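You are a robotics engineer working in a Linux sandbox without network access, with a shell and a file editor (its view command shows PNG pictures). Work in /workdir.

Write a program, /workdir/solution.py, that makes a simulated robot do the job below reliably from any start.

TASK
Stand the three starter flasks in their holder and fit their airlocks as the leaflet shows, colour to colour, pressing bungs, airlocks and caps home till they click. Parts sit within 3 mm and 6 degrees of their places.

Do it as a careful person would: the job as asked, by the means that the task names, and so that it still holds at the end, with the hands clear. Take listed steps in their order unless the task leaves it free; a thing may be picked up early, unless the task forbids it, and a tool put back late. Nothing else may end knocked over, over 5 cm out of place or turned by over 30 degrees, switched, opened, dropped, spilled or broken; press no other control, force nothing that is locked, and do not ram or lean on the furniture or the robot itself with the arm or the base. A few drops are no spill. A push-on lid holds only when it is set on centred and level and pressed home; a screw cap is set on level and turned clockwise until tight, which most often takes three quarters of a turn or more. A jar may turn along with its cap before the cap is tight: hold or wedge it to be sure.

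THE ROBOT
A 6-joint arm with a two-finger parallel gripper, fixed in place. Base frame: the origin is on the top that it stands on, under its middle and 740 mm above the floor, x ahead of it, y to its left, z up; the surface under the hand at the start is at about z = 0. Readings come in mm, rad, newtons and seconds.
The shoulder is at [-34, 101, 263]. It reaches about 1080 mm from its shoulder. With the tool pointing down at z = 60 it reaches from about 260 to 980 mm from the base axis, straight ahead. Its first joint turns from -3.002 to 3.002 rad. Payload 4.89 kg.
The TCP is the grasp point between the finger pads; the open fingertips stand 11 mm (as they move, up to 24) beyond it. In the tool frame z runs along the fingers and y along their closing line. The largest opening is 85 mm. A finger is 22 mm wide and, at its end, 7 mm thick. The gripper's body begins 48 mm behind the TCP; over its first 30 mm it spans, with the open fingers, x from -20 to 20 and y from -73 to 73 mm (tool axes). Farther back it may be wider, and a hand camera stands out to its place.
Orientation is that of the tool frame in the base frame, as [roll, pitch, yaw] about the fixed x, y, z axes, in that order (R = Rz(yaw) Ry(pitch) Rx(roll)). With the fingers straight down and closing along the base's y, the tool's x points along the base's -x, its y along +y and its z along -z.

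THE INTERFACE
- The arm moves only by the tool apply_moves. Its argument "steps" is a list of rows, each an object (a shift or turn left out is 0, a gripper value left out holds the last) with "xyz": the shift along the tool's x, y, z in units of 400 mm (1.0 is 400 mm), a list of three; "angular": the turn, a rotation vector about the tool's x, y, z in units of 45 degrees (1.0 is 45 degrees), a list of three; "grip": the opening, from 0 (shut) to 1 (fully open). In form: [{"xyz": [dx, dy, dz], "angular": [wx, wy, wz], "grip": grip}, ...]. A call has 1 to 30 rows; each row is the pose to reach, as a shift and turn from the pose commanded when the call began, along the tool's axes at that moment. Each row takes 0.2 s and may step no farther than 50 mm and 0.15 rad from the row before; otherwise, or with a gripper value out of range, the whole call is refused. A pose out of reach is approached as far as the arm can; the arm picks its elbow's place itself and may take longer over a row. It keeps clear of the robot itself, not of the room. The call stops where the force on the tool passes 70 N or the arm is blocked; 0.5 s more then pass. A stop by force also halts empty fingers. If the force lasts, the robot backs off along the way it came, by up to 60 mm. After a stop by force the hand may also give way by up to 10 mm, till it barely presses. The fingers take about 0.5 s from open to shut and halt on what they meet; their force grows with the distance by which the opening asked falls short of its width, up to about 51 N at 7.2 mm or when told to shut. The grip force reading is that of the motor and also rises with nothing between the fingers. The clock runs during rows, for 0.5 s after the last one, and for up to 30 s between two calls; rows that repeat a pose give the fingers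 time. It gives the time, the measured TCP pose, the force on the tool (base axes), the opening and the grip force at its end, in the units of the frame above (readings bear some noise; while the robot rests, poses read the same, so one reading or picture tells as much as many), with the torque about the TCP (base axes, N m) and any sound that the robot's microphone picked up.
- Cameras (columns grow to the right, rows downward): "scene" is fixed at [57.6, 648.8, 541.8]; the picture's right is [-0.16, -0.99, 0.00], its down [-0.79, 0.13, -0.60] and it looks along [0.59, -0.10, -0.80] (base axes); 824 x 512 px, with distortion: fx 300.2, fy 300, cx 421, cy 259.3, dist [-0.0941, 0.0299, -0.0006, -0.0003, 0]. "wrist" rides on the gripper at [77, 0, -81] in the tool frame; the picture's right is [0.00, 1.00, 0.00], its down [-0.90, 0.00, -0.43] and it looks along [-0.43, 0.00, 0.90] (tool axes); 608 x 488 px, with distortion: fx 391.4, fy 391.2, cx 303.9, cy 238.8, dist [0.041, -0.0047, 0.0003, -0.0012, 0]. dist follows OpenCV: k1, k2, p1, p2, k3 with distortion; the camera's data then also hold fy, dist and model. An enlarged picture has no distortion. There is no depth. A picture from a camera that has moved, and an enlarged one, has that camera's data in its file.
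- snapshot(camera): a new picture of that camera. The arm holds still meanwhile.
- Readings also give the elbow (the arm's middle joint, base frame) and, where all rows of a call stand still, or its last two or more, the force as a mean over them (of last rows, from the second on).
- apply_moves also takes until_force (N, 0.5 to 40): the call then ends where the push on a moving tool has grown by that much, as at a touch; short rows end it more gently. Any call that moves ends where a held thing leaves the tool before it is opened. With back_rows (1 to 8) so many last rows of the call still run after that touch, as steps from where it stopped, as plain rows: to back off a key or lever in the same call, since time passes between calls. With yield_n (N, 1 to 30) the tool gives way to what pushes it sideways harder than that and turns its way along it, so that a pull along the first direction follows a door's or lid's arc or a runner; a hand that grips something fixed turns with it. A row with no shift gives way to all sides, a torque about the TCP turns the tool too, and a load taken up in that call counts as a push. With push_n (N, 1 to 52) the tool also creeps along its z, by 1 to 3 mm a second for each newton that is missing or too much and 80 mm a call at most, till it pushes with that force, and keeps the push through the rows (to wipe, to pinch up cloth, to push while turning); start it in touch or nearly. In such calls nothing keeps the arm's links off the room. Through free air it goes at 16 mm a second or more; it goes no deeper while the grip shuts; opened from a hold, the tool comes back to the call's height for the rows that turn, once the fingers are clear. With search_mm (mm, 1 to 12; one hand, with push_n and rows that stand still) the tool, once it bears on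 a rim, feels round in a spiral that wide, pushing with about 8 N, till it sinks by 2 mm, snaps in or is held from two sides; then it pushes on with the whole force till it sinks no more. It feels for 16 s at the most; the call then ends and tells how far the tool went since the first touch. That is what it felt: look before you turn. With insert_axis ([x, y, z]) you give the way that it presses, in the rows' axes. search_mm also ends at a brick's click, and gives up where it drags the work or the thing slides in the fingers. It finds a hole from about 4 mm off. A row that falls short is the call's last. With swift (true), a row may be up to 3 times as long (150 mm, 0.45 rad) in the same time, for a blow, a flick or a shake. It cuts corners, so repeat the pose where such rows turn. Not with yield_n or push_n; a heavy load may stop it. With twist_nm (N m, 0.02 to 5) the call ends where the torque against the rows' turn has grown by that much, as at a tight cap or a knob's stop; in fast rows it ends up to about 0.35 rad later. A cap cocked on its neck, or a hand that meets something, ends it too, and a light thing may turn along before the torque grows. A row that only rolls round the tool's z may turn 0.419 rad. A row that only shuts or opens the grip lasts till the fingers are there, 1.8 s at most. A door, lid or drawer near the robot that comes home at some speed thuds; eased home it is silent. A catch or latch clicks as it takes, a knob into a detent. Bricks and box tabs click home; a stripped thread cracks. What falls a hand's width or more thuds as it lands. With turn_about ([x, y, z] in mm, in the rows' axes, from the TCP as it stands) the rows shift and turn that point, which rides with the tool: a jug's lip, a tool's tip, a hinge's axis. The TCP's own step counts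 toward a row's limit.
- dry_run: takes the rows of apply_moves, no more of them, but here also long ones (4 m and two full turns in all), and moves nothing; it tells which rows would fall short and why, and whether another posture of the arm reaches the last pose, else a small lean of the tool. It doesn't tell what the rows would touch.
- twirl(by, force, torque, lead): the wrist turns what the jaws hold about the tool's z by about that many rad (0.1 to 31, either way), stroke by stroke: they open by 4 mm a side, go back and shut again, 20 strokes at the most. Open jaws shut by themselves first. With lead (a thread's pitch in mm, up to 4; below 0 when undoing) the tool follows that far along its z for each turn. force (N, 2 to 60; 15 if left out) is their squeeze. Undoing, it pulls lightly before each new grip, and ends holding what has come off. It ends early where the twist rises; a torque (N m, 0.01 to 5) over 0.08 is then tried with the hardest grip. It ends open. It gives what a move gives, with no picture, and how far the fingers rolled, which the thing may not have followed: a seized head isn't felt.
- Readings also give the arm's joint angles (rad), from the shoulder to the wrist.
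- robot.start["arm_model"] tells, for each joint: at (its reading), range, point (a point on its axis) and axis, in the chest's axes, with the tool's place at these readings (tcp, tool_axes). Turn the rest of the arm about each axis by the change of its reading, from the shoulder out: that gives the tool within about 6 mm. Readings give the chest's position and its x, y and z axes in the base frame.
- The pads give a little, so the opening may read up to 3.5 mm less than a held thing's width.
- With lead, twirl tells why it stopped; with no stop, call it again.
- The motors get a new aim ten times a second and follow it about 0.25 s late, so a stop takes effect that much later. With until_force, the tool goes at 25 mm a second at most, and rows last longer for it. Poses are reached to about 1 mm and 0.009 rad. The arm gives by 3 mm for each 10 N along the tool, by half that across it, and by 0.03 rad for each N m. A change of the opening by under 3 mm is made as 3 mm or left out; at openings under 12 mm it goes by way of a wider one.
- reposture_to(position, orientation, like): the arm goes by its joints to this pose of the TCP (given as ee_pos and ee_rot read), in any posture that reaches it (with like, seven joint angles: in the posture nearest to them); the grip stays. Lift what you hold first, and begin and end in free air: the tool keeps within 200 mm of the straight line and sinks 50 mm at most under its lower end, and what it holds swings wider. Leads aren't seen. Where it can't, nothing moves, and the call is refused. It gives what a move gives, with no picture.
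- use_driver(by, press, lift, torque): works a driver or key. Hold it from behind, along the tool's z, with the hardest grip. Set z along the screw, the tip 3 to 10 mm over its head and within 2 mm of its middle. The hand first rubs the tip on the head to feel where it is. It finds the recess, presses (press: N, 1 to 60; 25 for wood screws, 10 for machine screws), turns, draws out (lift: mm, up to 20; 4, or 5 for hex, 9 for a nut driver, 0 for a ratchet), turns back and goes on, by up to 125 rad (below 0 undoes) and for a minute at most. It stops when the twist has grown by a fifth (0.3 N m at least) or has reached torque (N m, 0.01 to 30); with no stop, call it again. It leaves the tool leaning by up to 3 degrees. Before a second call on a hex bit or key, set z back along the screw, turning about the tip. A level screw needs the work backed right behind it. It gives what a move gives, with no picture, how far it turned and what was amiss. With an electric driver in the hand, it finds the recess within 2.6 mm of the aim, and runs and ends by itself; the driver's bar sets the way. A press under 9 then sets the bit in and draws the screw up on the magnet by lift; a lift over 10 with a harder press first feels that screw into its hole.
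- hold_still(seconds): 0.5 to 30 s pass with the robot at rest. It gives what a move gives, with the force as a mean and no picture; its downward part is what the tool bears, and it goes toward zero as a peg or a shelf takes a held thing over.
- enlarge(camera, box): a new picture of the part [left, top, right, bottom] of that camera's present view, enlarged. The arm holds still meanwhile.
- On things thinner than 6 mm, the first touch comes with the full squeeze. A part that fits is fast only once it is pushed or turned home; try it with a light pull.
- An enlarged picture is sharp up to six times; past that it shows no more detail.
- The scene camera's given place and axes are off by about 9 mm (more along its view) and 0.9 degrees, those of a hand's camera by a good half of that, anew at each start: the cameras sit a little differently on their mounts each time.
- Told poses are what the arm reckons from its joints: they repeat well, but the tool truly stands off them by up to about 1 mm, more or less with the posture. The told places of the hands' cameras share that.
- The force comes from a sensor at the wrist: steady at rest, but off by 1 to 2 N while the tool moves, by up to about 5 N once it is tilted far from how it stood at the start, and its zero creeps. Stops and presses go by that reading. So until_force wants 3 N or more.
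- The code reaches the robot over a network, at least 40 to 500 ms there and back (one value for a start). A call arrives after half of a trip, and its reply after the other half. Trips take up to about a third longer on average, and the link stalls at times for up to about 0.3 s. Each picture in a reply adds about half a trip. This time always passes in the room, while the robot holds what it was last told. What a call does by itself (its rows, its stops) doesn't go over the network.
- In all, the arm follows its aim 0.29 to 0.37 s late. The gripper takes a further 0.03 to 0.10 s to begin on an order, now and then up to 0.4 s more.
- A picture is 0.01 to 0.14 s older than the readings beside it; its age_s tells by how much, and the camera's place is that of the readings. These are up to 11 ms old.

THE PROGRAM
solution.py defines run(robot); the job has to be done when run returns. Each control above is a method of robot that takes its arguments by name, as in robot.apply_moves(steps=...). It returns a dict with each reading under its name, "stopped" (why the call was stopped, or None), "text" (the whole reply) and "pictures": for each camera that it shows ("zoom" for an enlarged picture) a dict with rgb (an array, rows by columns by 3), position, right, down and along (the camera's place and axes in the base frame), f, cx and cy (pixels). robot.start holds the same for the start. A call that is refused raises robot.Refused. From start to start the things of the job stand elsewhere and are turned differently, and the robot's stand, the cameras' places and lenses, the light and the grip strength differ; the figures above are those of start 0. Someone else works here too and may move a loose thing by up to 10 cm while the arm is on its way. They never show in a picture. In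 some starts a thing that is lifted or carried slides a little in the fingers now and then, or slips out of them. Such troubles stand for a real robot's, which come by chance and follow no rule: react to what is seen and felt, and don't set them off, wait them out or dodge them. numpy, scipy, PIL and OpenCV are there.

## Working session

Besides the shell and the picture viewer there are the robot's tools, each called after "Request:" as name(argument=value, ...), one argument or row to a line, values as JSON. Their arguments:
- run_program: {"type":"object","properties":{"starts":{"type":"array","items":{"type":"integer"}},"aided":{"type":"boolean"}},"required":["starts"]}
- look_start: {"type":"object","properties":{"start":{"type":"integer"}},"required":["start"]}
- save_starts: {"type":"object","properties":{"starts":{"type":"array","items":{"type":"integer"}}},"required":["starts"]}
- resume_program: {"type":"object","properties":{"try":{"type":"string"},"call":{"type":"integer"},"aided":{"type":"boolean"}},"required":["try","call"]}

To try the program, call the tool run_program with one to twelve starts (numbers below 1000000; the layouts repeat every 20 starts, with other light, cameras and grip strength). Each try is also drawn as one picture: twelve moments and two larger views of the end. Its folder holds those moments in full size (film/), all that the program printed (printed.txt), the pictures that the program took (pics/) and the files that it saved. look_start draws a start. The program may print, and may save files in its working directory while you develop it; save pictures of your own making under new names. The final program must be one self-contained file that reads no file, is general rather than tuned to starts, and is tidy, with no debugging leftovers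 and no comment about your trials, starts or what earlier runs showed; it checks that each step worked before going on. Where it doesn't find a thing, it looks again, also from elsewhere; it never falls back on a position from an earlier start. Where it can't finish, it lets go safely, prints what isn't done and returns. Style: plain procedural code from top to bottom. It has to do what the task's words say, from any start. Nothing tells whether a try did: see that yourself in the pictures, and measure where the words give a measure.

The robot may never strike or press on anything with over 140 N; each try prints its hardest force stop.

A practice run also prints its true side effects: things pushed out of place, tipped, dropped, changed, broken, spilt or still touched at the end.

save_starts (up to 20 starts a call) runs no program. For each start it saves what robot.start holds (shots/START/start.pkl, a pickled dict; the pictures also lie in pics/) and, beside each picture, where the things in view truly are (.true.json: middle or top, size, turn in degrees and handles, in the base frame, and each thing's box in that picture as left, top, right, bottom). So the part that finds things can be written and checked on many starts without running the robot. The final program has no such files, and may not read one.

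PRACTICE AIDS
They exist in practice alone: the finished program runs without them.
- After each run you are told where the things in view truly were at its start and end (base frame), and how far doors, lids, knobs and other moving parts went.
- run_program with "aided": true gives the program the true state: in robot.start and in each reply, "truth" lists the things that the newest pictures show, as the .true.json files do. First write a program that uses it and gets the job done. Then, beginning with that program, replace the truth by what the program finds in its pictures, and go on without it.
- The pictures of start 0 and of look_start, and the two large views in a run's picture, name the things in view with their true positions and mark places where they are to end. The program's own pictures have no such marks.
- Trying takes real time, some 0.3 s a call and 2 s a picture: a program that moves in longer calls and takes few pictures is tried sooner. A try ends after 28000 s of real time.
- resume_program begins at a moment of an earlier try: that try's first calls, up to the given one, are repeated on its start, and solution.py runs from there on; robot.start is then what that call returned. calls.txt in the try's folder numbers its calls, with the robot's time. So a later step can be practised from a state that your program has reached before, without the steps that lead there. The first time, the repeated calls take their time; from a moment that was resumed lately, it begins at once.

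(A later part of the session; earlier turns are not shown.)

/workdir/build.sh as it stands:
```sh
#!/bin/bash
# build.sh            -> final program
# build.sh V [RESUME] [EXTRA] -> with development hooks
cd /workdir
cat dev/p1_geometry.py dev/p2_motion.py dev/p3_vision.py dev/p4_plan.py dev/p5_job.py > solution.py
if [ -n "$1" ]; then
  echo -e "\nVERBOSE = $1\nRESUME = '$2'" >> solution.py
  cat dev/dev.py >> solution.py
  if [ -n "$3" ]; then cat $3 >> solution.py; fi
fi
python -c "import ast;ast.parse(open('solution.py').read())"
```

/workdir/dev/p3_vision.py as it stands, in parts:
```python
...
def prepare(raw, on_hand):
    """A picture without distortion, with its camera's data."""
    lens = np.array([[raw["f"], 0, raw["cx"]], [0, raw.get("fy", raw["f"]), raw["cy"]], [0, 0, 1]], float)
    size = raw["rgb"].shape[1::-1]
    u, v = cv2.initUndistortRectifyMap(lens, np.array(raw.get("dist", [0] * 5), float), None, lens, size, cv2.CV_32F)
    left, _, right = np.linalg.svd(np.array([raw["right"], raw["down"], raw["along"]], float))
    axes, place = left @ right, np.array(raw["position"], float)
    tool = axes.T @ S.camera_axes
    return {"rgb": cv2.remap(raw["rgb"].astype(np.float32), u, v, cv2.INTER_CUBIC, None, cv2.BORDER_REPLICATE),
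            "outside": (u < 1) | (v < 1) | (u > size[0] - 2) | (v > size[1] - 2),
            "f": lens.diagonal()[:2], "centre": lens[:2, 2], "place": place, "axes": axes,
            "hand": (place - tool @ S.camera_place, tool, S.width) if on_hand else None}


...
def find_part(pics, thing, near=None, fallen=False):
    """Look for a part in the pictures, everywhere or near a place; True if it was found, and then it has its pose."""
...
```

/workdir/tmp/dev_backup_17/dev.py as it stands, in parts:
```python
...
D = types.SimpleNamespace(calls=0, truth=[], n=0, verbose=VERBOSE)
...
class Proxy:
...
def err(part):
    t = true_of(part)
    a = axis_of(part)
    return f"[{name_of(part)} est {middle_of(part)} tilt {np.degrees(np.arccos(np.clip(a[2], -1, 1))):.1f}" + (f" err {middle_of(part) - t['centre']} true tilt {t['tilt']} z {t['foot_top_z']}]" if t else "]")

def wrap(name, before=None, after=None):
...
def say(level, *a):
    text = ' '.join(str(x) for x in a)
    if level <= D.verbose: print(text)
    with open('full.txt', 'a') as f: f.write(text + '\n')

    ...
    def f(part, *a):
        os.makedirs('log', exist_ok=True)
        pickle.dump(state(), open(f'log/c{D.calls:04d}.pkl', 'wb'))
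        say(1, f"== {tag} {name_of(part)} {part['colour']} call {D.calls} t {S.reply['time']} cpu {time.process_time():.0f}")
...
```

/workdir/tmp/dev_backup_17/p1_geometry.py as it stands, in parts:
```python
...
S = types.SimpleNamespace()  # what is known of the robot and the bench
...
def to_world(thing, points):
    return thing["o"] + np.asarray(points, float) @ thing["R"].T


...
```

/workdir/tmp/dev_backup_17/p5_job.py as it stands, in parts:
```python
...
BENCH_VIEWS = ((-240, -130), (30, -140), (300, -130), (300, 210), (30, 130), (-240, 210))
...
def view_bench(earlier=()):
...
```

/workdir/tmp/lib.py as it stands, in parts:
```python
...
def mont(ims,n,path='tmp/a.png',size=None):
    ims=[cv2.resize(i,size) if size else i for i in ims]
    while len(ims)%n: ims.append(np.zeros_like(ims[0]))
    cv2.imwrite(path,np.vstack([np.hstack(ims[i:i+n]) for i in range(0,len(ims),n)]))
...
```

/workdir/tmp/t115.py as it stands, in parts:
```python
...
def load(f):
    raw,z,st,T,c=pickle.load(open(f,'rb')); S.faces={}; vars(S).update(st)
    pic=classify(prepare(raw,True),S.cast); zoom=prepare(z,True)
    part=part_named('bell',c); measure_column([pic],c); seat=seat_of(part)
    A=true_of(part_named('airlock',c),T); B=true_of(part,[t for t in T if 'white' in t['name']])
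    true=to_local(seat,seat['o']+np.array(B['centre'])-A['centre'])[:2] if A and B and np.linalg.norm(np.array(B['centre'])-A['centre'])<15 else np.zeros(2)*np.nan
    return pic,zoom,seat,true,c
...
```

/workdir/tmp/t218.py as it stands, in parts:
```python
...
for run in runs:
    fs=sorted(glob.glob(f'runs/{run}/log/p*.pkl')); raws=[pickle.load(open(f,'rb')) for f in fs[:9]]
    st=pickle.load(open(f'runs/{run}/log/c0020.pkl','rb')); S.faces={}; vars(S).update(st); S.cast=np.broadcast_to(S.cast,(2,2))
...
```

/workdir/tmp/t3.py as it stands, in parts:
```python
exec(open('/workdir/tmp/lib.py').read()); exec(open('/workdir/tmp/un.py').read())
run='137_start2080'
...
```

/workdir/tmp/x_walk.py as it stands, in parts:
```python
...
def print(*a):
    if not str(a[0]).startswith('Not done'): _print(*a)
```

Request:
run_program(
  starts=[1185,1186,1187,1188,1189,1190],
  aided=true,
)

```text
start 1185: the program ran to its end; ended at 217 s after 105 calls; force stops 0; side effects: none; picture: runs/138_start1185/film.png
truly, at the start (base frame, mm): red taped flask middle [297.0, 402.0, 70.0], turned -56.0 degrees; white airlock bell middle [-8.0, 566.0, 21.0], turned -46.0 degrees; yellow taped flask middle [118.0, 262.0, 70.0], turned -157.0 degrees; white airlock bell middle [65.0, 748.0, 21.0], turned 70.0 degrees; blue taped flask middle [-8.0, 421.0, 70.0], turned 117.0 degrees; white airlock bell middle [302.0, 834.0, 21.0], turned -63.0 degrees; red bung middle [29.0, 681.0, 16.0], turned -51.0 degrees; red banded airlock middle [-194.0, 830.0, 17.0], turned 83.0 degrees; red dust cap middle [82.0, 860.0, 6.0], turned 173.0 degrees; yellow bung middle [186.0, 769.0, 16.0], turned 157.0 degrees; yellow banded airlock middle [-87.0, 781.0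, 17.0], turned -169.0 degrees; yellow dust cap middle [-49.0, 683.0, 6.0], turned 126.0 degrees; blue bung middle [223.0, 917.0, 16.0], turned 133.0 degrees; blue banded airlock middle [123.0, 881.0, 17.0], turned -139.0 degrees; blue dust cap middle [276.0, 711.0, 6.0], turned 80.0 degrees; airlock leaflet middle [-195.0, 521.0, 133.0], turned 90.0 degrees
truly, at the end (base frame, mm): red taped flask middle [143.0, 432.0, 76.0], turned -45.0 degrees; white airlock bell middle [-8.0, 566.0, 21.0], turned -46.0 degrees; yellow taped flask middle [141.0, 543.0, 78.0], turned 103.0 degrees; white airlock bell middle [65.0, 748.0, 21.0], turned 70.0 degrees; blue taped flask middle [143.0, 649.0, 76.0], turned 100.0 degrees; white airlock bell middle [302.0, 834.0, 21.0], turned -63.0 degrees; red bung middle [29.0, 681.0, 16.0], turned -51.0 degrees; red banded airlock middle [-194.0, 830.0, 17.0], turned 83.0 degrees; red dust cap middle [82.0, 860.0, 6.0], turned 173.0 degrees; yellow bung middle [186.0, 769.0, 16.0], turned 157.0 degrees; yellow banded airlock middle [-87.0, 781.0, 17.0], turned -169.0 degrees; yellow dust cap middle [-49.0, 683.0, 6.0], turned 126.0 degrees; blue bung middle [223.0, 917.0, 16.0], turned 133.0 degrees; blue banded airlock middle [123.0, 881.0, 17.0], turned -139.0 degrees; blue dust cap middle [276.0, 711.0, 6.0], turned 80.0 degrees
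INJECT 26 blue flask at [-119.  151.  116.]
blue flask: the arm was stopped on its way (out of reach)
  FOUND 33 loose [blue flask est [ -7.5 421.5  70. ] tilt 0.0 err [ 0.5  0.5 -0. ] true tilt 0 z [0.0, 140.0]]
INJECT 39 blue flask at [-119.  151.  116.]
blue flask: the arm was stopped on its way (out of reach)
  FOUND 46 loose [blue flask est [ -6.8 426.   69.8] tilt 1.6 err [ 0.2 -0.  -0.2] true tilt 0 z [0.0, 140.0]]
['fitted', 'fitted', 'fitted']

start 1186: the program ran to its end; ended at 509 s after 196 calls; force stops 0; side effects: none; picture: runs/138_start1186/film.png
truly, at the start (base frame, mm): red taped flask middle [333.0, 206.0, 70.0], turned 11.0 degrees; white airlock bell middle [-22.0, 423.0, 21.0], turned -48.0 degrees; yellow taped flask middle [24.0, 334.0, 70.0], turned 62.0 degrees; white airlock bell middle [192.0, 873.0, 21.0], turned 149.0 degrees; blue taped flask middle [287.0, 358.0, 70.0], turned -100.0 degrees; white airlock bell middle [35.0, 720.0, 21.0], turned 130.0 degrees; red bung middle [204.0, 798.0, 16.0], turned -149.0 degrees; red banded airlock middle [125.0, 655.0, 26.0], turned -53.0 degrees; red dust cap middle [293.0, 503.0, 6.0], turned -152.0 degrees; yellow bung middle [327.0, 653.0, 16.0], turned 158.0 degrees; yellow banded airlock middle [30.0, 650.0, 17.0], turned 78.0 degrees; yellow dust cap middle [7.0, 558.0, 6.0], turned 113.0 degrees; blue bung middle [90.0, 796.0, 16.0], turned 156.0 degrees; blue banded airlock middle [-49.0, 657.0, 17.0], turned -154.0 degrees; blue dust cap middle [-98.0, 870.0, 6.0], turned 167.0 degrees
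truly, at the end (base frame, mm): red taped flask middle [144.0, 434.0, 76.0], turned -15.0 degrees; white airlock bell middle [-52.0, 419.0, 11.0], turned -83.0 degrees; yellow taped flask middle [142.0, 544.0, 79.0], turned -144.0 degrees; white airlock bell middle [192.0, 873.0, 21.0], turned 149.0 degrees; blue taped flask middle [143.0, 648.0, 76.0], turned -79.0 degrees; white airlock bell middle [40.0, 728.0, 21.0], turned 129.0 degrees; red bung middle [204.0, 798.0, 16.0], turned -149.0 degrees; red banded airlock middle [383.0, 559.0, 17.0], turned 145.0 degrees; red dust cap middle [293.0, 503.0, 6.0], turned -152.0 degrees; yellow bung middle [327.0, 653.0, 16.0], turned 158.0 degrees; yellow banded airlock middle [46.0, 691.0, 17.0], turned 57.0 degrees; yellow dust cap middle [-4.0, 680.0, 6.0], turned 101.0 degrees; blue bung middle [90.0, 796.0, 16.0], turned 156.0 degrees; blue banded airlock middle [-27.0, 715.0, 17.0], turned 53.0 degrees; blue dust cap middle [-98.0, 870.0, 6.0], turned 167.0 degrees
blue flask: the arm was stopped on its way (stopped in row 1: the held thing left the tool; the commanded pose is now the measured one)
  FOUND 45 loose [blue flask est [285.7 355.4  70. ] tilt 0.0 err [ 0.7  0.4 -0. ] true tilt 0 z [0.0, 140.0]]
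INJECT 71 yellow flask at [-208.  119.  116.]
yellow flask: the arm was stopped on its way (out of reach)
  FOUND 78 loose [yellow flask est [ 27.4 326.8  70. ] tilt 0.0 err [ 0.4 -0.2 -0. ] true tilt 0 z [0.0, 140.0]]
INJECT 84 yellow flask at [-214.  116.  115.]
yellow flask: the arm was stopped on its way (out of reach)
yellow flask: it was not found
  FOUND 123 loose [yellow flask est [ -8.7 669.8   7.3] tilt 123.2 err [  7.3  25.8 -22.7] true tilt 101 z [-32.0, 92.0]]
yellow flask: there is no room to take it
  FOUND 143 loose [yellow flask est [-14.2 643.9  29.6] tilt 101.7 err [ 1.8 -0.1 -0.4] true tilt 101 z [-32.0, 92.0]]
['fitted', 'fitted', 'fitted']

start 1187: the program ran to its end; ended at 251 s after 113 calls; force stops 0; side effects: none; picture: runs/138_start1187/film.png
truly, at the start (base frame, mm): red taped flask middle [281.0, 426.0, 70.0], turned 117.0 degrees; white airlock bell middle [317.0, 689.0, 21.0], turned -64.0 degrees; yellow taped flask middle [107.0, 292.0, 70.0], turned 91.0 degrees; white airlock bell middle [211.0, 817.0, 21.0], turned -80.0 degrees; blue taped flask middle [-5.0, 458.0, 70.0], turned 36.0 degrees; white airlock bell middle [-199.0, 721.0, 21.0], turned 72.0 degrees; red bung middle [230.0, 573.0, 17.0], turned -34.0 degrees; red banded airlock middle [292.0, 773.0, 17.0], turned 173.0 degrees; red dust cap middle [-3.0, 696.0, 6.0], turned 165.0 degrees; yellow bung middle [25.0, 980.0, 16.0], turned -142.0 degrees; yellow banded airlock middle [-118.0, 904.0, 17.0], turned 152.0 degrees; yellow dust cap middle [109.0, 761.0, 6.0], turned -109.0 degrees; blue bung middle [95.0, 886.0, 16.0], turned 71.0 degrees; blue banded airlock middle [18.0, 599.0, 17.0], turned -93.0 degrees; blue dust cap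 middle [116.0, 964.0, 6.0], turned -55.0 degrees; airlock leaflet middle [-182.0, 436.0, 133.0], turned 90.0 degrees
truly, at the end (base frame, mm): red taped flask middle [142.0, 432.0, 76.0], turned 128.0 degrees; white airlock bell middle [317.0, 689.0, 21.0], turned -64.0 degrees; yellow taped flask middle [142.0, 544.0, 79.0], turned 29.0 degrees; white airlock bell middle [211.0, 817.0, 21.0], turned -80.0 degrees; blue taped flask middle [142.0, 648.0, 76.0], turned 32.0 degrees; white airlock bell middle [-199.0, 721.0, 21.0], turned 72.0 degrees; red bung middle [230.0, 573.0, 17.0], turned -34.0 degrees; red banded airlock middle [292.0, 773.0, 17.0], turned 173.0 degrees; red dust cap middle [-3.0, 696.0, 6.0], turned 165.0 degrees; yellow bung middle [25.0, 980.0, 16.0], turned -142.0 degrees; yellow banded airlock middle [-118.0, 904.0, 17.0], turned 152.0 degrees; yellow dust cap middle [109.0, 761.0, 6.0], turned -109.0 degrees; blue bung middle [95.0, 886.0, 16.0], turned 71.0 degrees; blue banded airlock middle [18.0, 599.0, 17.0], turned -93.0 degrees; blue dust cap middle [116.0, 964.0, 6.0], turned -55.0 degrees
INJECT 48 yellow flask at [-248.   36.  115.]
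yellow flask: the arm was stopped on its way (out of reach)
  FOUND 55 loose [yellow flask est [106.9 291.8  70. ] tilt 0.0 err [ 0.9 -0.2  0. ] true tilt 0 z [0.0, 140.0]]
INJECT 61 yellow flask at [-249.   36.  116.]
yellow flask: the arm was stopped on its way (out of reach)
  FOUND 68 loose [yellow flask est [100.2 292.2  70. ] tilt 0.0 err [1.2 0.2 0. ] true tilt 0 z [0.0, 140.0]]
['fitted', 'fitted', 'fitted']

start 1188: the program ran to its end; ended at 220 s after 104 calls; force stops 0; side effects: none; picture: runs/138_start1188/film.png
truly, at the start (base frame, mm): red taped flask middle [380.0, 250.0, 70.0], turned 128.0 degrees; white airlock bell middle [459.0, 624.0, 21.0], turned -138.0 degrees; yellow taped flask middle [367.0, 503.0, 70.0], turned -70.0 degrees; white airlock bell middle [254.0, 796.0, 21.0], turned -71.0 degrees; blue taped flask middle [162.0, 291.0, 70.0], turned 110.0 degrees; white airlock bell middle [156.0, 526.0, 21.0], turned -86.0 degrees; red bung middle [140.0, 661.0, 16.0], turned 129.0 degrees; red banded airlock middle [-9.0, 883.0, 17.0], turned 166.0 degrees; red dust cap middle [62.0, 650.0, 6.0], turned 88.0 degrees; yellow bung middle [469.0, 899.0, 16.0], turned 46.0 degrees; yellow banded airlock middle [161.0, 779.0, 17.0], turned 161.0 degrees; yellow dust cap middle [413.0, 823.0, 6.0], turned -69.0 degrees; blue bung middle [83.0, 494.0, 16.0], turned -35.0 degrees; blue banded airlock middle [422.0, 728.0, 17.0], turned -93.0 degrees; blue dust cap middle [376.0, 642.0, 6.0], turned 82.0 degrees; airlock leaflet middle [-80.0, 572.0, 133.0], turned 89.0 degrees
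truly, at the end (base frame, mm): red taped flask middle [242.0, 432.0, 76.0], turned 155.0 degrees; white airlock bell middle [459.0, 624.0, 21.0], turned -138.0 degrees; yellow taped flask middle [241.0, 543.0, 78.0], turned -53.0 degrees; white airlock bell middle [254.0, 796.0, 21.0], turned -71.0 degrees; blue taped flask middle [243.0, 648.0, 76.0], turned 166.0 degrees; white airlock bell middle [156.0, 526.0, 21.0], turned -86.0 degrees; red bung middle [140.0, 661.0, 16.0], turned 129.0 degrees; red banded airlock middle [-9.0, 883.0, 17.0], turned 166.0 degrees; red dust cap middle [62.0, 650.0, 6.0], turned 88.0 degrees; yellow bung middle [469.0, 899.0, 16.0], turned 46.0 degrees; yellow banded airlock middle [161.0, 779.0, 17.0], turned 161.0 degrees; yellow dust cap middle [413.0, 823.0, 6.0], turned -69.0 degrees; blue bung middle [83.0, 494.0, 16.0], turned -35.0 degrees; blue banded airlock middle [422.0, 728.0, 17.0], turned -93.0 degrees; blue dust cap middle [376.0, 642.0, 6.0], turned 82.0 degrees
INJECT 26 blue flask at [-248.   80.  116.]
blue flask: the arm was stopped on its way (out of reach)
  FOUND 33 loose [blue flask est [149.4 292.2  70. ] tilt 0.0 err [0.4 0.2 0. ] true tilt 0 z [0.0, 140.0]]
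INJECT 39 blue flask at [-248.   93.  116.]
blue flask: the arm was stopped on its way (out of reach)
  FOUND 46 loose [blue flask est [148.5 290.2  70. ] tilt 0.0 err [-1.5  0.2  0. ] true tilt 0 z [0.0, 140.0]]
['fitted', 'fitted', 'fitted']

start 1189: the program ran to its end; ended at 288 s after 114 calls; force stops 0; side effects: none; picture: runs/138_start1189/film.png
truly, at the start (base frame, mm): red taped flask middle [904.0, -85.0, 70.0], turned -175.0 degrees; white airlock bell middle [525.0, -476.0, 21.0], turned -167.0 degrees; yellow taped flask middle [1037.0, -117.0, 70.0], turned 100.0 degrees; white airlock bell middle [748.0, -169.0, 21.0], turned -38.0 degrees; blue taped flask middle [1069.0, -354.0, 70.0], turned -149.0 degrees; white airlock bell middle [501.0, -253.0, 21.0], turned -67.0 degrees; red bung middle [653.0, -303.0, 16.0], turned 33.0 degrees; red banded airlock middle [484.0, -562.0, 17.0], turned -3.0 degrees; red dust cap middle [665.0, -598.0, 6.0], turned -126.0 degrees; yellow bung middle [699.0, -95.0, 16.0], turned 103.0 degrees; yellow banded airlock middle [717.0, -383.0, 17.0], turned -153.0 degrees; yellow dust cap middle [847.0, -357.0, 6.0], turned 3.0 degrees; blue bung middle [552.0, -53.0, 16.0], turned -100.0 degrees; blue banded airlock middle [924.0, -418.0, 17.0], turned 167.0 degrees; blue dust cap middle [555.0, -344.0, 6.0], turned 172.0 degrees; grain hopper middle [315.0, -322.0, 50.0], turned -90.0 degrees
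truly, at the end (base frame, mm): red taped flask middle [967.0, -257.0, 76.0], turned -61.0 degrees; white airlock bell middle [525.0, -476.0, 21.0], turned -167.0 degrees; yellow taped flask middle [857.0, -259.0, 78.0], turned 36.0 degrees; white airlock bell middle [748.0, -169.0, 21.0], turned -38.0 degrees; blue taped flask middle [752.0, -258.0, 76.0], turned -54.0 degrees; white airlock bell middle [501.0, -253.0, 21.0], turned -67.0 degrees; red bung middle [653.0, -303.0, 16.0], turned 33.0 degrees; red banded airlock middle [484.0, -562.0, 17.0], turned -3.0 degrees; red dust cap middle [665.0, -598.0, 6.0], turned -126.0 degrees; yellow bung middle [699.0, -95.0, 16.0], turned 103.0 degrees; yellow banded airlock middle [717.0, -383.0, 17.0], turned -153.0 degrees; yellow dust cap middle [847.0, -357.0, 6.0], turned 3.0 degrees; blue bung middle [552.0, -53.0, 16.0], turned -100.0 degrees; blue banded airlock middle [924.0, -418.0, 17.0], turned 167.0 degrees; blue dust cap middle [555.0, -344.0, 6.0], turned 172.0 degrees
INJECT 26 red flask at [ -44. -172.  116.]
red flask: the arm was stopped on its way (out of reach)
  FOUND 33 loose [red flask est [903.1 -86.9  70. ] tilt 0.0 err [-0.9 -1.9  0. ] true tilt 0 z [0.0, 140.0]]
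INJECT 39 red flask at [ -43. -172.  115.]
red flask: the arm was stopped on its way (out of reach)
  FOUND 46 loose [red flask est [902.1 -88.1  71.5] tilt 0.3 err [ 0.1 -2.1  1.5] true tilt 0 z [0.0, 140.0]]
yellow flask: the fingers did not take it
  FOUND 75 loose [yellow flask est [1036.7  -21.5   70. ] tilt 0.0 err [-0.3 -1.5  0. ] true tilt 0 z [0.0, 140.0]]
['fitted', 'fitted', 'fitted']

start 1190: the program ran to its end; ended at 517 s after 227 calls; force stops 0; side effects: none; picture: runs/138_start1190/film.png
truly, at the start (base frame, mm): red taped flask middle [304.0, 443.0, 70.0], turned 93.0 degrees; white airlock bell middle [-56.0, 524.0, 21.0], turned 15.0 degrees; yellow taped flask middle [12.0, 327.0, 70.0], turned -66.0 degrees; white airlock bell middle [258.0, 526.0, 21.0], turned 175.0 degrees; blue taped flask middle [134.0, 177.0, 70.0], turned -128.0 degrees; white airlock bell middle [202.0, 786.0, 21.0], turned 157.0 degrees; red bung middle [105.0, 769.0, 16.0], turned -169.0 degrees; red banded airlock middle [-27.0, 973.0, 17.0], turned 84.0 degrees; red dust cap middle [-21.0, 625.0, 6.0], turned -84.0 degrees; yellow bung middle [313.0, 661.0, 16.0], turned -79.0 degrees; yellow banded airlock middle [2.0, 537.0, 17.0], turned -3.0 degrees; yellow dust cap middle [408.0, 827.0, 6.0], turned -82.0 degrees; blue bung middle [64.0, 659.0, 16.0], turned 140.0 degrees; blue banded airlock middle [308.0, 764.0, 17.0], turned -62.0 degrees; blue dust cap middle [234.0, 907.0, 6.0], turned 92.0 degrees; airlock leaflet middle [-191.0, 473.0, 133.0], turned 88.0 degrees
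truly, at the end (base frame, mm): red taped flask middle [143.0, 432.0, 76.0], turned 105.0 degrees; white airlock bell middle [-56.0, 524.0, 21.0], turned 15.0 degrees; yellow taped flask middle [141.0, 543.0, 79.0], turned -144.0 degrees; white airlock bell middle [258.0, 526.0, 21.0], turned 175.0 degrees; blue taped flask middle [239.0, 15.0, 31.0], turned 174.0 degrees; white airlock bell middle [202.0, 786.0, 21.0], turned 157.0 degrees; red bung middle [105.0, 769.0, 16.0], turned -169.0 degrees; red banded airlock middle [-27.0, 973.0, 17.0], turned 84.0 degrees; red dust cap middle [-21.0, 625.0, 6.0], turned -84.0 degrees; yellow bung middle [313.0, 661.0, 16.0], turned -79.0 degrees; yellow banded airlock middle [2.0, 537.0, 17.0], turned -3.0 degrees; yellow dust cap middle [408.0, 827.0, 6.0], turned -82.0 degrees; blue bung middle [64.0, 659.0, 16.0], turned 140.0 degrees; blue banded airlock middle [308.0, 764.0, 17.0], turned -62.0 degrees; blue dust cap middle [234.0, 907.0, 6.0], turned 92.0 degrees
INJECT 28 blue flask at [-400.  -80.  116.]
blue flask: the arm was stopped on its way (out of reach)
  FOUND 35 loose [blue flask est [228.6 141.3  70. ] tilt 0.0 err [-0.4  0.3  0. ] true tilt 0 z [0.0, 140.0]]
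INJECT 41 blue flask at [-399.  -86.  116.]
blue flask: the arm was stopped on its way (out of reach)
blue flask: it was not found
blue flask: it was not found
blue flask: it was not found
blue flask: it was not found
blue flask: it was not found
blue flask: it was not found
blue flask: it was not found
blue flask: it was not found
['fitted', 'fitted', 'lost']
```

View /workdir/runs/138_start1190/film.png

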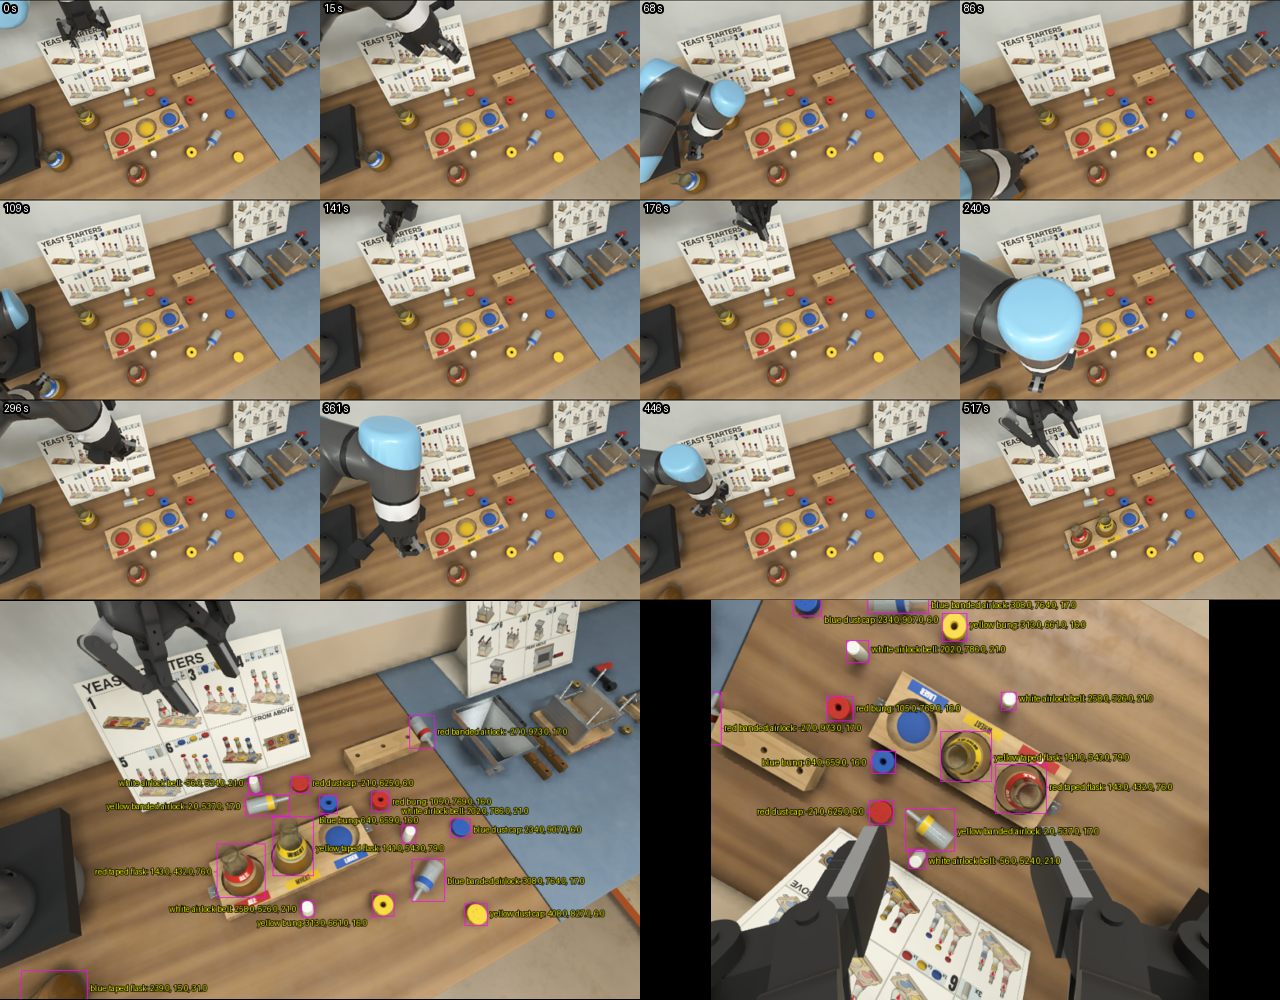

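```bash
cd /workdir; sed -n 1,75p dev/p1_geometry.py | grep -nE "WORK_AREA|BENCH_GEAR|UNSEEN|PLATE|WALL" -A2 | cut -c1-200; grep -n "def viewpoint" -A32 dev/p*.py | cut -d- -f3- | cut -c1-160
```

```text
52:WALL = 440.0
53:BENCH_GEAR = [((470, -30, 0), (640, 160, 106)), ((640, -20, 0), (1300, 440, 275)),
54-              ((-1100, -360, 0), (-600, 0, 250))]
55:UNSEEN = [((-420, -350, 0), (640, 440, 150)), ((-340, 240, 0), (300, 440, 275))]  # until it has been looked at
56:WORK_AREA = ((-470.0, -345.0), (530.0, 430.0))
57-
58-
dev/p2_motion.py:179:def viewpoint(target, distance, away_from=(), along=None):
    """A tool pose that shows the target to the hand's camera: not from the given directions, and from steeply above
    or else as nearly along a line as can be."""
    tilts, bearings, rolls = np.meshgrid(np.radians([4, 14, 24, 34, 44, 54]), np.arange(12) * np.pi / 6,
                                         np.arange(12) * np.pi / 6)
    tilts, bearings, rolls = tilts.ravel(), bearings.ravel(), rolls.ravel()
    outward = np.stack([np.sin(tilts) * np.cos(bearings), np.sin(tilts) * np.sin(bearings), np.cos(tilts)], 1)
    right = unit(np.cross(outward, np.stack([np.cos(rolls), np.sin(rolls), 0 * rolls], 1)))
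    R = np.stack([right, np.cross(-outward, right), -outward], -1) @ turn([-0.1, 0, 0]) @ S.camera_axes
    p = target + distance * outward - R @ S.camera_place
    q = joints_for(p, R)
    cost = np.linalg.norm((q - joints_for(S.aim_p, S.aim_R)) * JOINT_LEVER, axis=1) + 900 * tilts
    if along is not None:
        cost += 3000 * np.arccos(np.minimum(abs(outward @ along), 1))
    for direction in away_from:
        cost += 3000 * np.maximum(0.55 - angle_between(outward, direction), 0)
    possible = in_range(q) & (elbow_room(q) > 8)
    order = [i for i in np.argsort(cost) if possible[i]]
    for i in order[:300]:
        sight = target + np.arange(70, distance, 15)[:, None] * outward[i]
        blocked = any(distance_to(thing, sight).min() < 12 < distance_to(thing, target)
                      for thing in known_things() if thing is not S.held)
        if not blocked and np.all(travel_slack(q[i:i + 1]) >= (8, 0, 0, 0)):
            return p[i], R[i]
    raise Trouble("no place to look from")
```

```bash
cd /workdir; grep -E "SEARCH" runs/138_start1190/full.txt | head -5; cat > tmp/t4.py <<'EOF'
exec(open('/workdir/tmp/lib.py').read())
import glob
run='138_start1190'
ns=[int(f[-8:-4]) for f in sorted(glob.glob(f'runs/{run}/log/p*.pkl'))]
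ns=[n for n in ns if 42<n<100]
ims=[];vis=[]
for n in ns:
    raw,st,T=pickle.load(open(f'runs/{run}/log/p{n:04d}.pkl','rb'))
    t=[t for t in T if 'blue taped' in t['name']]
    print(n,np.round(raw['position']),t and (t[0]['centre'],t[0]['tilt'],t[0].get('box')))
    ims.append(cv2.putText(np.ascontiguousarray(np.array(raw['rgb'],np.uint8)[:,:,::-1]),str(n),(10,30),0,1,(0,255,0),2))
mont(ims[:12],4,size=(380,305))
EOF
python tmp/t4.py; grep -n "def load_pic" -A10 tmp/lib.py
```

```text
  SEARCH blue flask 31
  SEARCH blue flask 44
  SEARCH blue flask 62
  SEARCH blue flask 80
  SEARCH blue flask 98
46 [240. 316. 399.] ([239.0, 15.0, 31.0], 101, None)
48 [428. 397. 282.] ([239.0, 15.0, 31.0], 101, None)
50 [264. 549. 364.] ([239.0, 15.0, 31.0], 101, None)
52 [452. 668. 438.] ([239.0, 15.0, 31.0], 101, None)
54 [289. 811. 478.] ([239.0, 15.0, 31.0], 101, None)
56 [ 14. 604. 478.] ([239.0, 15.0, 31.0], 101, None)
58 [-50. 811. 478.] ([239.0, 15.0, 31.0], 101, None)
60 [-126.  403.  466.] ([239.0, 15.0, 31.0], 101, None)
62 [ 40. 436. 398.] ([239.0, 15.0, 31.0], 101, None)
64 [215. 387. 388.] ([239.0, 15.0, 31.0], 101, None)
66 [403. 303. 310.] ([239.0, 15.0, 31.0], 101, None)
68 [264. 196. 427.] ([239.0, 15.0, 31.0], 101, None)
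70 [440.  12. 345.] ([239.0, 15.0, 31.0], 101, None)
72 [398. 570. 466.] ([239.0, 15.0, 31.0], 101, None)
74 [330. 740. 465.] ([239.0, 15.0, 31.0], 101, None)
76 [ 41. 588. 479.] ([239.0, 15.0, 31.0], 101, None)
78 [-40. 319. 479.] ([239.0, 15.0, 31.0], 101, None)
80 [-68. 807. 478.] ([239.0, 15.0, 31.0], 101, None)
82 [263. 331. 399.] ([239.0, 15.0, 31.0], 101, None)
84 [428. 398. 282.] ([239.0, 15.0, 31.0], 101, None)
86 [478. 180. 365.] ([239.0, 15.0, 31.0], 101, None)
88 [273. 106. 438.] ([239.0, 15.0, 31.0], 101, None)
90 [102. 204. 438.] ([239.0, 15.0, 31.0], 101, None)
92 [ 30. 541. 478.] ([239.0, 15.0, 31.0], 101, None)
94 [254. 586. 478.] ([239.0, 15.0, 31.0], 101, None)
96 [273. 724. 465.] ([239.0, 15.0, 31.0], 101, None)
98 [ -8. 739. 465.] ([239.0, 15.0, 31.0], 101, None)
57:def load_pic(run,call):
58-    raw,st,T=pickle.load(open(f'runs/{run}/log/p{call:04d}.pkl','rb'))
59-    S.faces={}; vars(S).update(st); S.cast=np.broadcast_to(S.cast,(2,2))
60-    return classify(prepare(raw,True),S.cast),T
61-def crop(im,pic,P,half,k):
62-    c=(project(pic,P)*k).astype(int); h=int(half*k)
63-    im=cv2.copyMakeBorder(im,h,h,h,h,cv2.BORDER_CONSTANT)
64-    c=np.clip(c,0,np.array(im.shape[1::-1])-2*h)
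65-    return im[c[1]:c[1]+2*h,c[0]:c[0]+2*h]
66-def rgb_im(pic,k=1): return cv2.resize(np.clip(pic['rgb'][:,:,::-1],0,255).astype(np.uint8),None,fx=k,fy=k,interpolation=cv2.INTER_CUBIC)
67-def fine_overlay(pic,things,k=4,reach=None):
```

View /workdir/tmp/a.png

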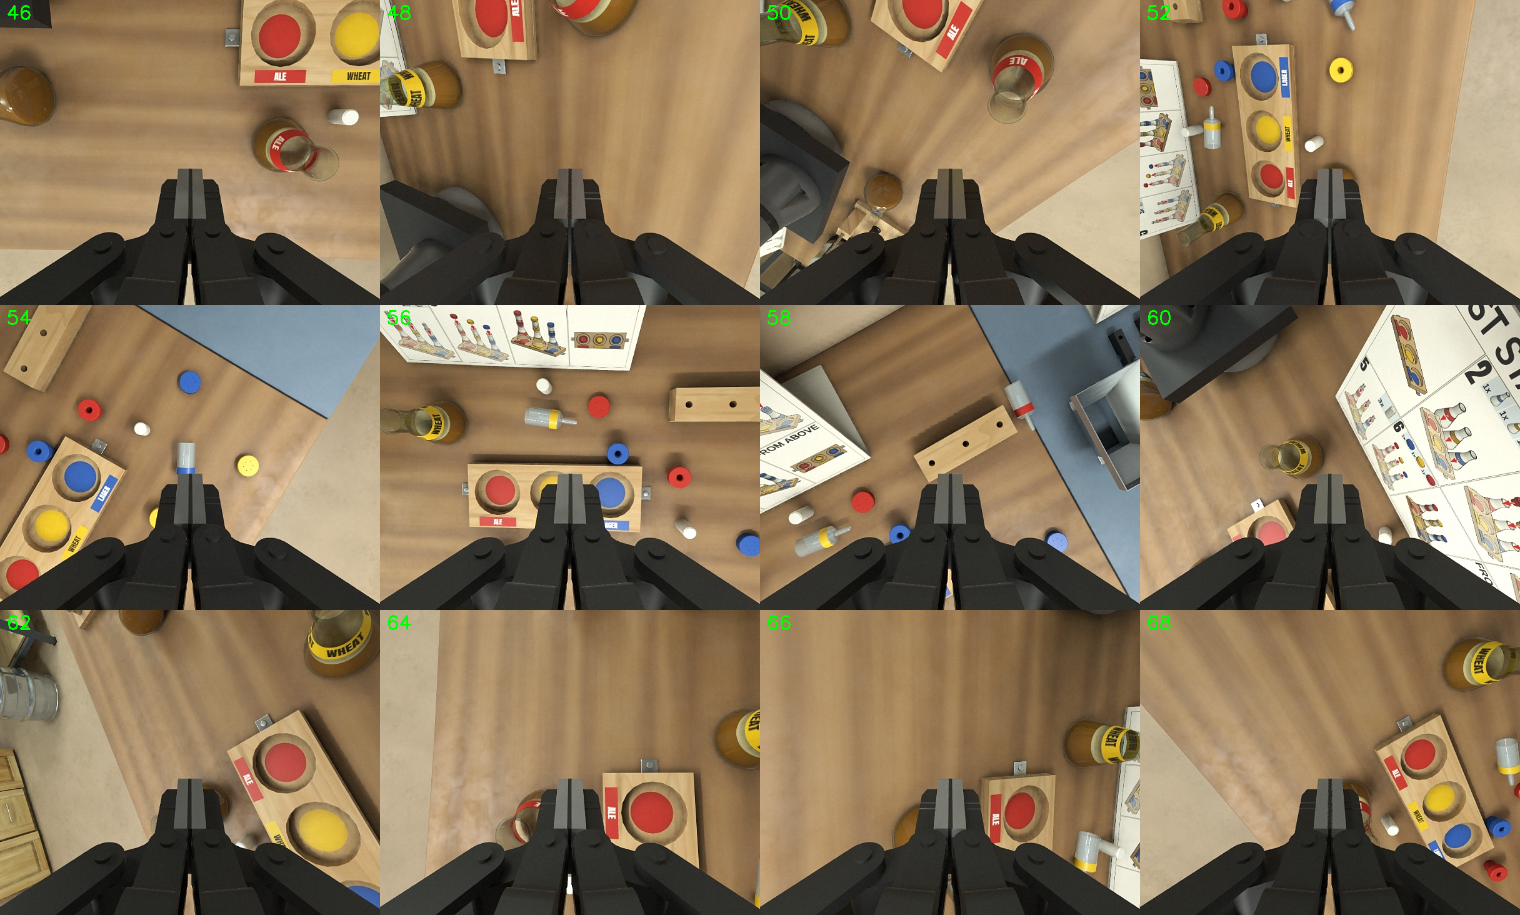

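```bash
cd /workdir; python - <<'EOF'
import sys; sys.path.insert(0,'/workdir/tmp'); from ed import Ed
e=Ed('p5_job')
e.rep('''BENCH_VIEWS = ((-240, -130), (30, -140), (300, -130), (300, 210), (30, 130), (-240, 210))
''','''BENCH_VIEWS = ((-240, -130), (30, -140), (300, -130), (300, 210), (30, 130), (-240, 210))
END_VIEWS = ((-480, -170), (500, -190))  # as far as a fallen part may roll
''')
e.rep('''def view_bench(earlier=()):
    places = [to_world(S.holder, (x, y, 0)) for x, y in BENCH_VIEWS]
''','''def view_bench(earlier=(), further=()):
    places = [to_world(S.holder, (x, y, 0)) for x, y in BENCH_VIEWS + further]
''')
e.rep('''find_part(view_bench(pics) + pics, part, None, True)):''','''find_part(view_bench(pics, END_VIEWS) + pics, part, None, True)):''')
EOF
cat > tmp/x_fl.py <<'EOF'
wrap('search',after=lambda out,part,*a: say(0,'  FOUND',D.calls,part['state'],err(part)))
_next=next_part
def next_part():
    p=_next()
    return p if p is not None and p['kind']=='flask' else None
EOF
./build.sh 1 /workdir/runs/138_start1190/log/p0046.pkl tmp/x_fl.py
```

```text
(no output)
```

Request:
resume_program(
  try="138_start1190",
  call=46,
  aided=true,
)

```text
start 1190: the program ran to its end; ended at 287 s after 73 calls; force stops 0; side effects: none; picture: runs/139_start1190/film.png
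truly, at the start (base frame, mm): red taped flask middle [304.0, 443.0, 70.0], turned 93.0 degrees; white airlock bell middle [-56.0, 524.0, 21.0], turned 15.0 degrees; yellow taped flask middle [12.0, 327.0, 70.0], turned -66.0 degrees; white airlock bell middle [258.0, 526.0, 21.0], turned 175.0 degrees; blue taped flask middle [134.0, 177.0, 70.0], turned -128.0 degrees; white airlock bell middle [202.0, 786.0, 21.0], turned 157.0 degrees; red bung middle [105.0, 769.0, 16.0], turned -169.0 degrees; red banded airlock middle [-27.0, 973.0, 17.0], turned 84.0 degrees; red dust cap middle [-21.0, 625.0, 6.0], turned -84.0 degrees; yellow bung middle [313.0, 661.0, 16.0], turned -79.0 degrees; yellow banded airlock middle [2.0, 537.0, 17.0], turned -3.0 degrees; yellow dust cap middle [408.0, 827.0, 6.0], turned -82.0 degrees; blue bung middle [64.0, 659.0, 16.0], turned 140.0 degrees; blue banded airlock middle [308.0, 764.0, 17.0], turned -62.0 degrees; blue dust cap middle [234.0, 907.0, 6.0], turned 92.0 degrees; airlock leaflet middle [-191.0, 473.0, 133.0], turned 88.0 degrees
truly, at the end (base frame, mm): red taped flask middle [143.0, 432.0, 76.0], turned 105.0 degrees; white airlock bell middle [-56.0, 524.0, 21.0], turned 15.0 degrees; yellow taped flask middle [141.0, 543.0, 79.0], turned -143.0 degrees; white airlock bell middle [258.0, 526.0, 21.0], turned 175.0 degrees; blue taped flask middle [239.0, 15.0, 31.0], turned 174.0 degrees; white airlock bell middle [202.0, 786.0, 21.0], turned 157.0 degrees; red bung middle [105.0, 769.0, 16.0], turned -169.0 degrees; red banded airlock middle [-27.0, 973.0, 17.0], turned 84.0 degrees; red dust cap middle [-21.0, 625.0, 6.0], turned -84.0 degrees; yellow bung middle [313.0, 661.0, 16.0], turned -79.0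 degrees; yellow banded airlock middle [2.0, 537.0, 17.0], turned -3.0 degrees; yellow dust cap middle [408.0, 827.0, 6.0], turned -82.0 degrees; blue bung middle [64.0, 659.0, 16.0], turned 140.0 degrees; blue banded airlock middle [308.0, 764.0, 17.0], turned -62.0 degrees; blue dust cap middle [234.0, 907.0, 6.0], turned 92.0 degrees
  SEARCH blue flask 46
  FOUND 68 loose [blue flask est [238.5  14.4  29.8] tilt 99.8 err [-0.5 -0.6 -1.2] true tilt 101 z [-41.0, 103.0]]
blue flask: there is no room to take it
  RECOVER blue flask 68 [348. 124. 374.] 0.0
  SEARCH blue flask 68
  FOUND 72 loose [blue flask est [238.7  15.2  30.3] tilt 100.4 err [-0.3  0.2 -0.7] true tilt 101 z [-41.0, 103.0]]
blue flask: there is no room to take it
  RECOVER blue flask 72 [355.4  56.6 208.8] 0.0
  SEARCH blue flask 72
  FOUND 76 loose [blue flask est [238.5  15.1  30.4] tilt 100.3 err [-0.5  0.1 -0.6] true tilt 101 z [-41.0, 103.0]]
blue flask: there is no room to take it
  RECOVER blue flask 76 [355.5  57.6 208.5] 0.0
  SEARCH blue flask 76
  FOUND 80 loose [blue flask est [239.2  15.3  31.3] tilt 100.4 err [0.2 0.3 0.3] true tilt 101 z [-41.0, 103.0]]
blue flask: there is no room to take it
  RECOVER blue flask 80 [354.8  57.8 208.7] 0.0
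== fit yellow flask yellow call 80 t 201.2 cpu 42
  settled 96 height 1.1
  done NO CLICK [yellow flask est [140.8 543.6  78.5] tilt 5.4 err [-0.2  0.6 -0.5] true tilt 6 z [5.0, 153.0]]
== fit red flask red call 100 t 251.1 cpu 46
  settled 113 height 0.77
  done NO CLICK [red flask est [143.  432.8  76. ] tilt 0.3 err [-0.   0.8  0. ] true tilt 0 z [6.0, 146.0]]
END red tilt 0 [6.0, 146.0] centre in holder [-0.6 -0.1 76. ] est [-0.4 -0.2 76. ]
END yellow tilt 6 [5.0, 153.0] centre in holder [ 2.4  2.1 79. ] est [ 3.2  1.8 78.5]
END blue tilt 101 [-41.0, 103.0] centre in holder [-633.4  -96.6   31. ] est [-633.1  -96.8   31.3]
cpu 47
```

```bash
cd /workdir; ./build.sh; cp solution.py tmp/final_140.py; cp -r dev tmp/dev_backup_18; grep -nE "VERBOSE|RESUME|pickle|truth|open\(|INJECT" solution.py; diff tmp/final_137.py solution.py | grep -c '^[<>]'; awk 'length>130 {print FILENAME": "FNR": "length}' solution.py
```

```text
24
solution.py: 865: 131
```

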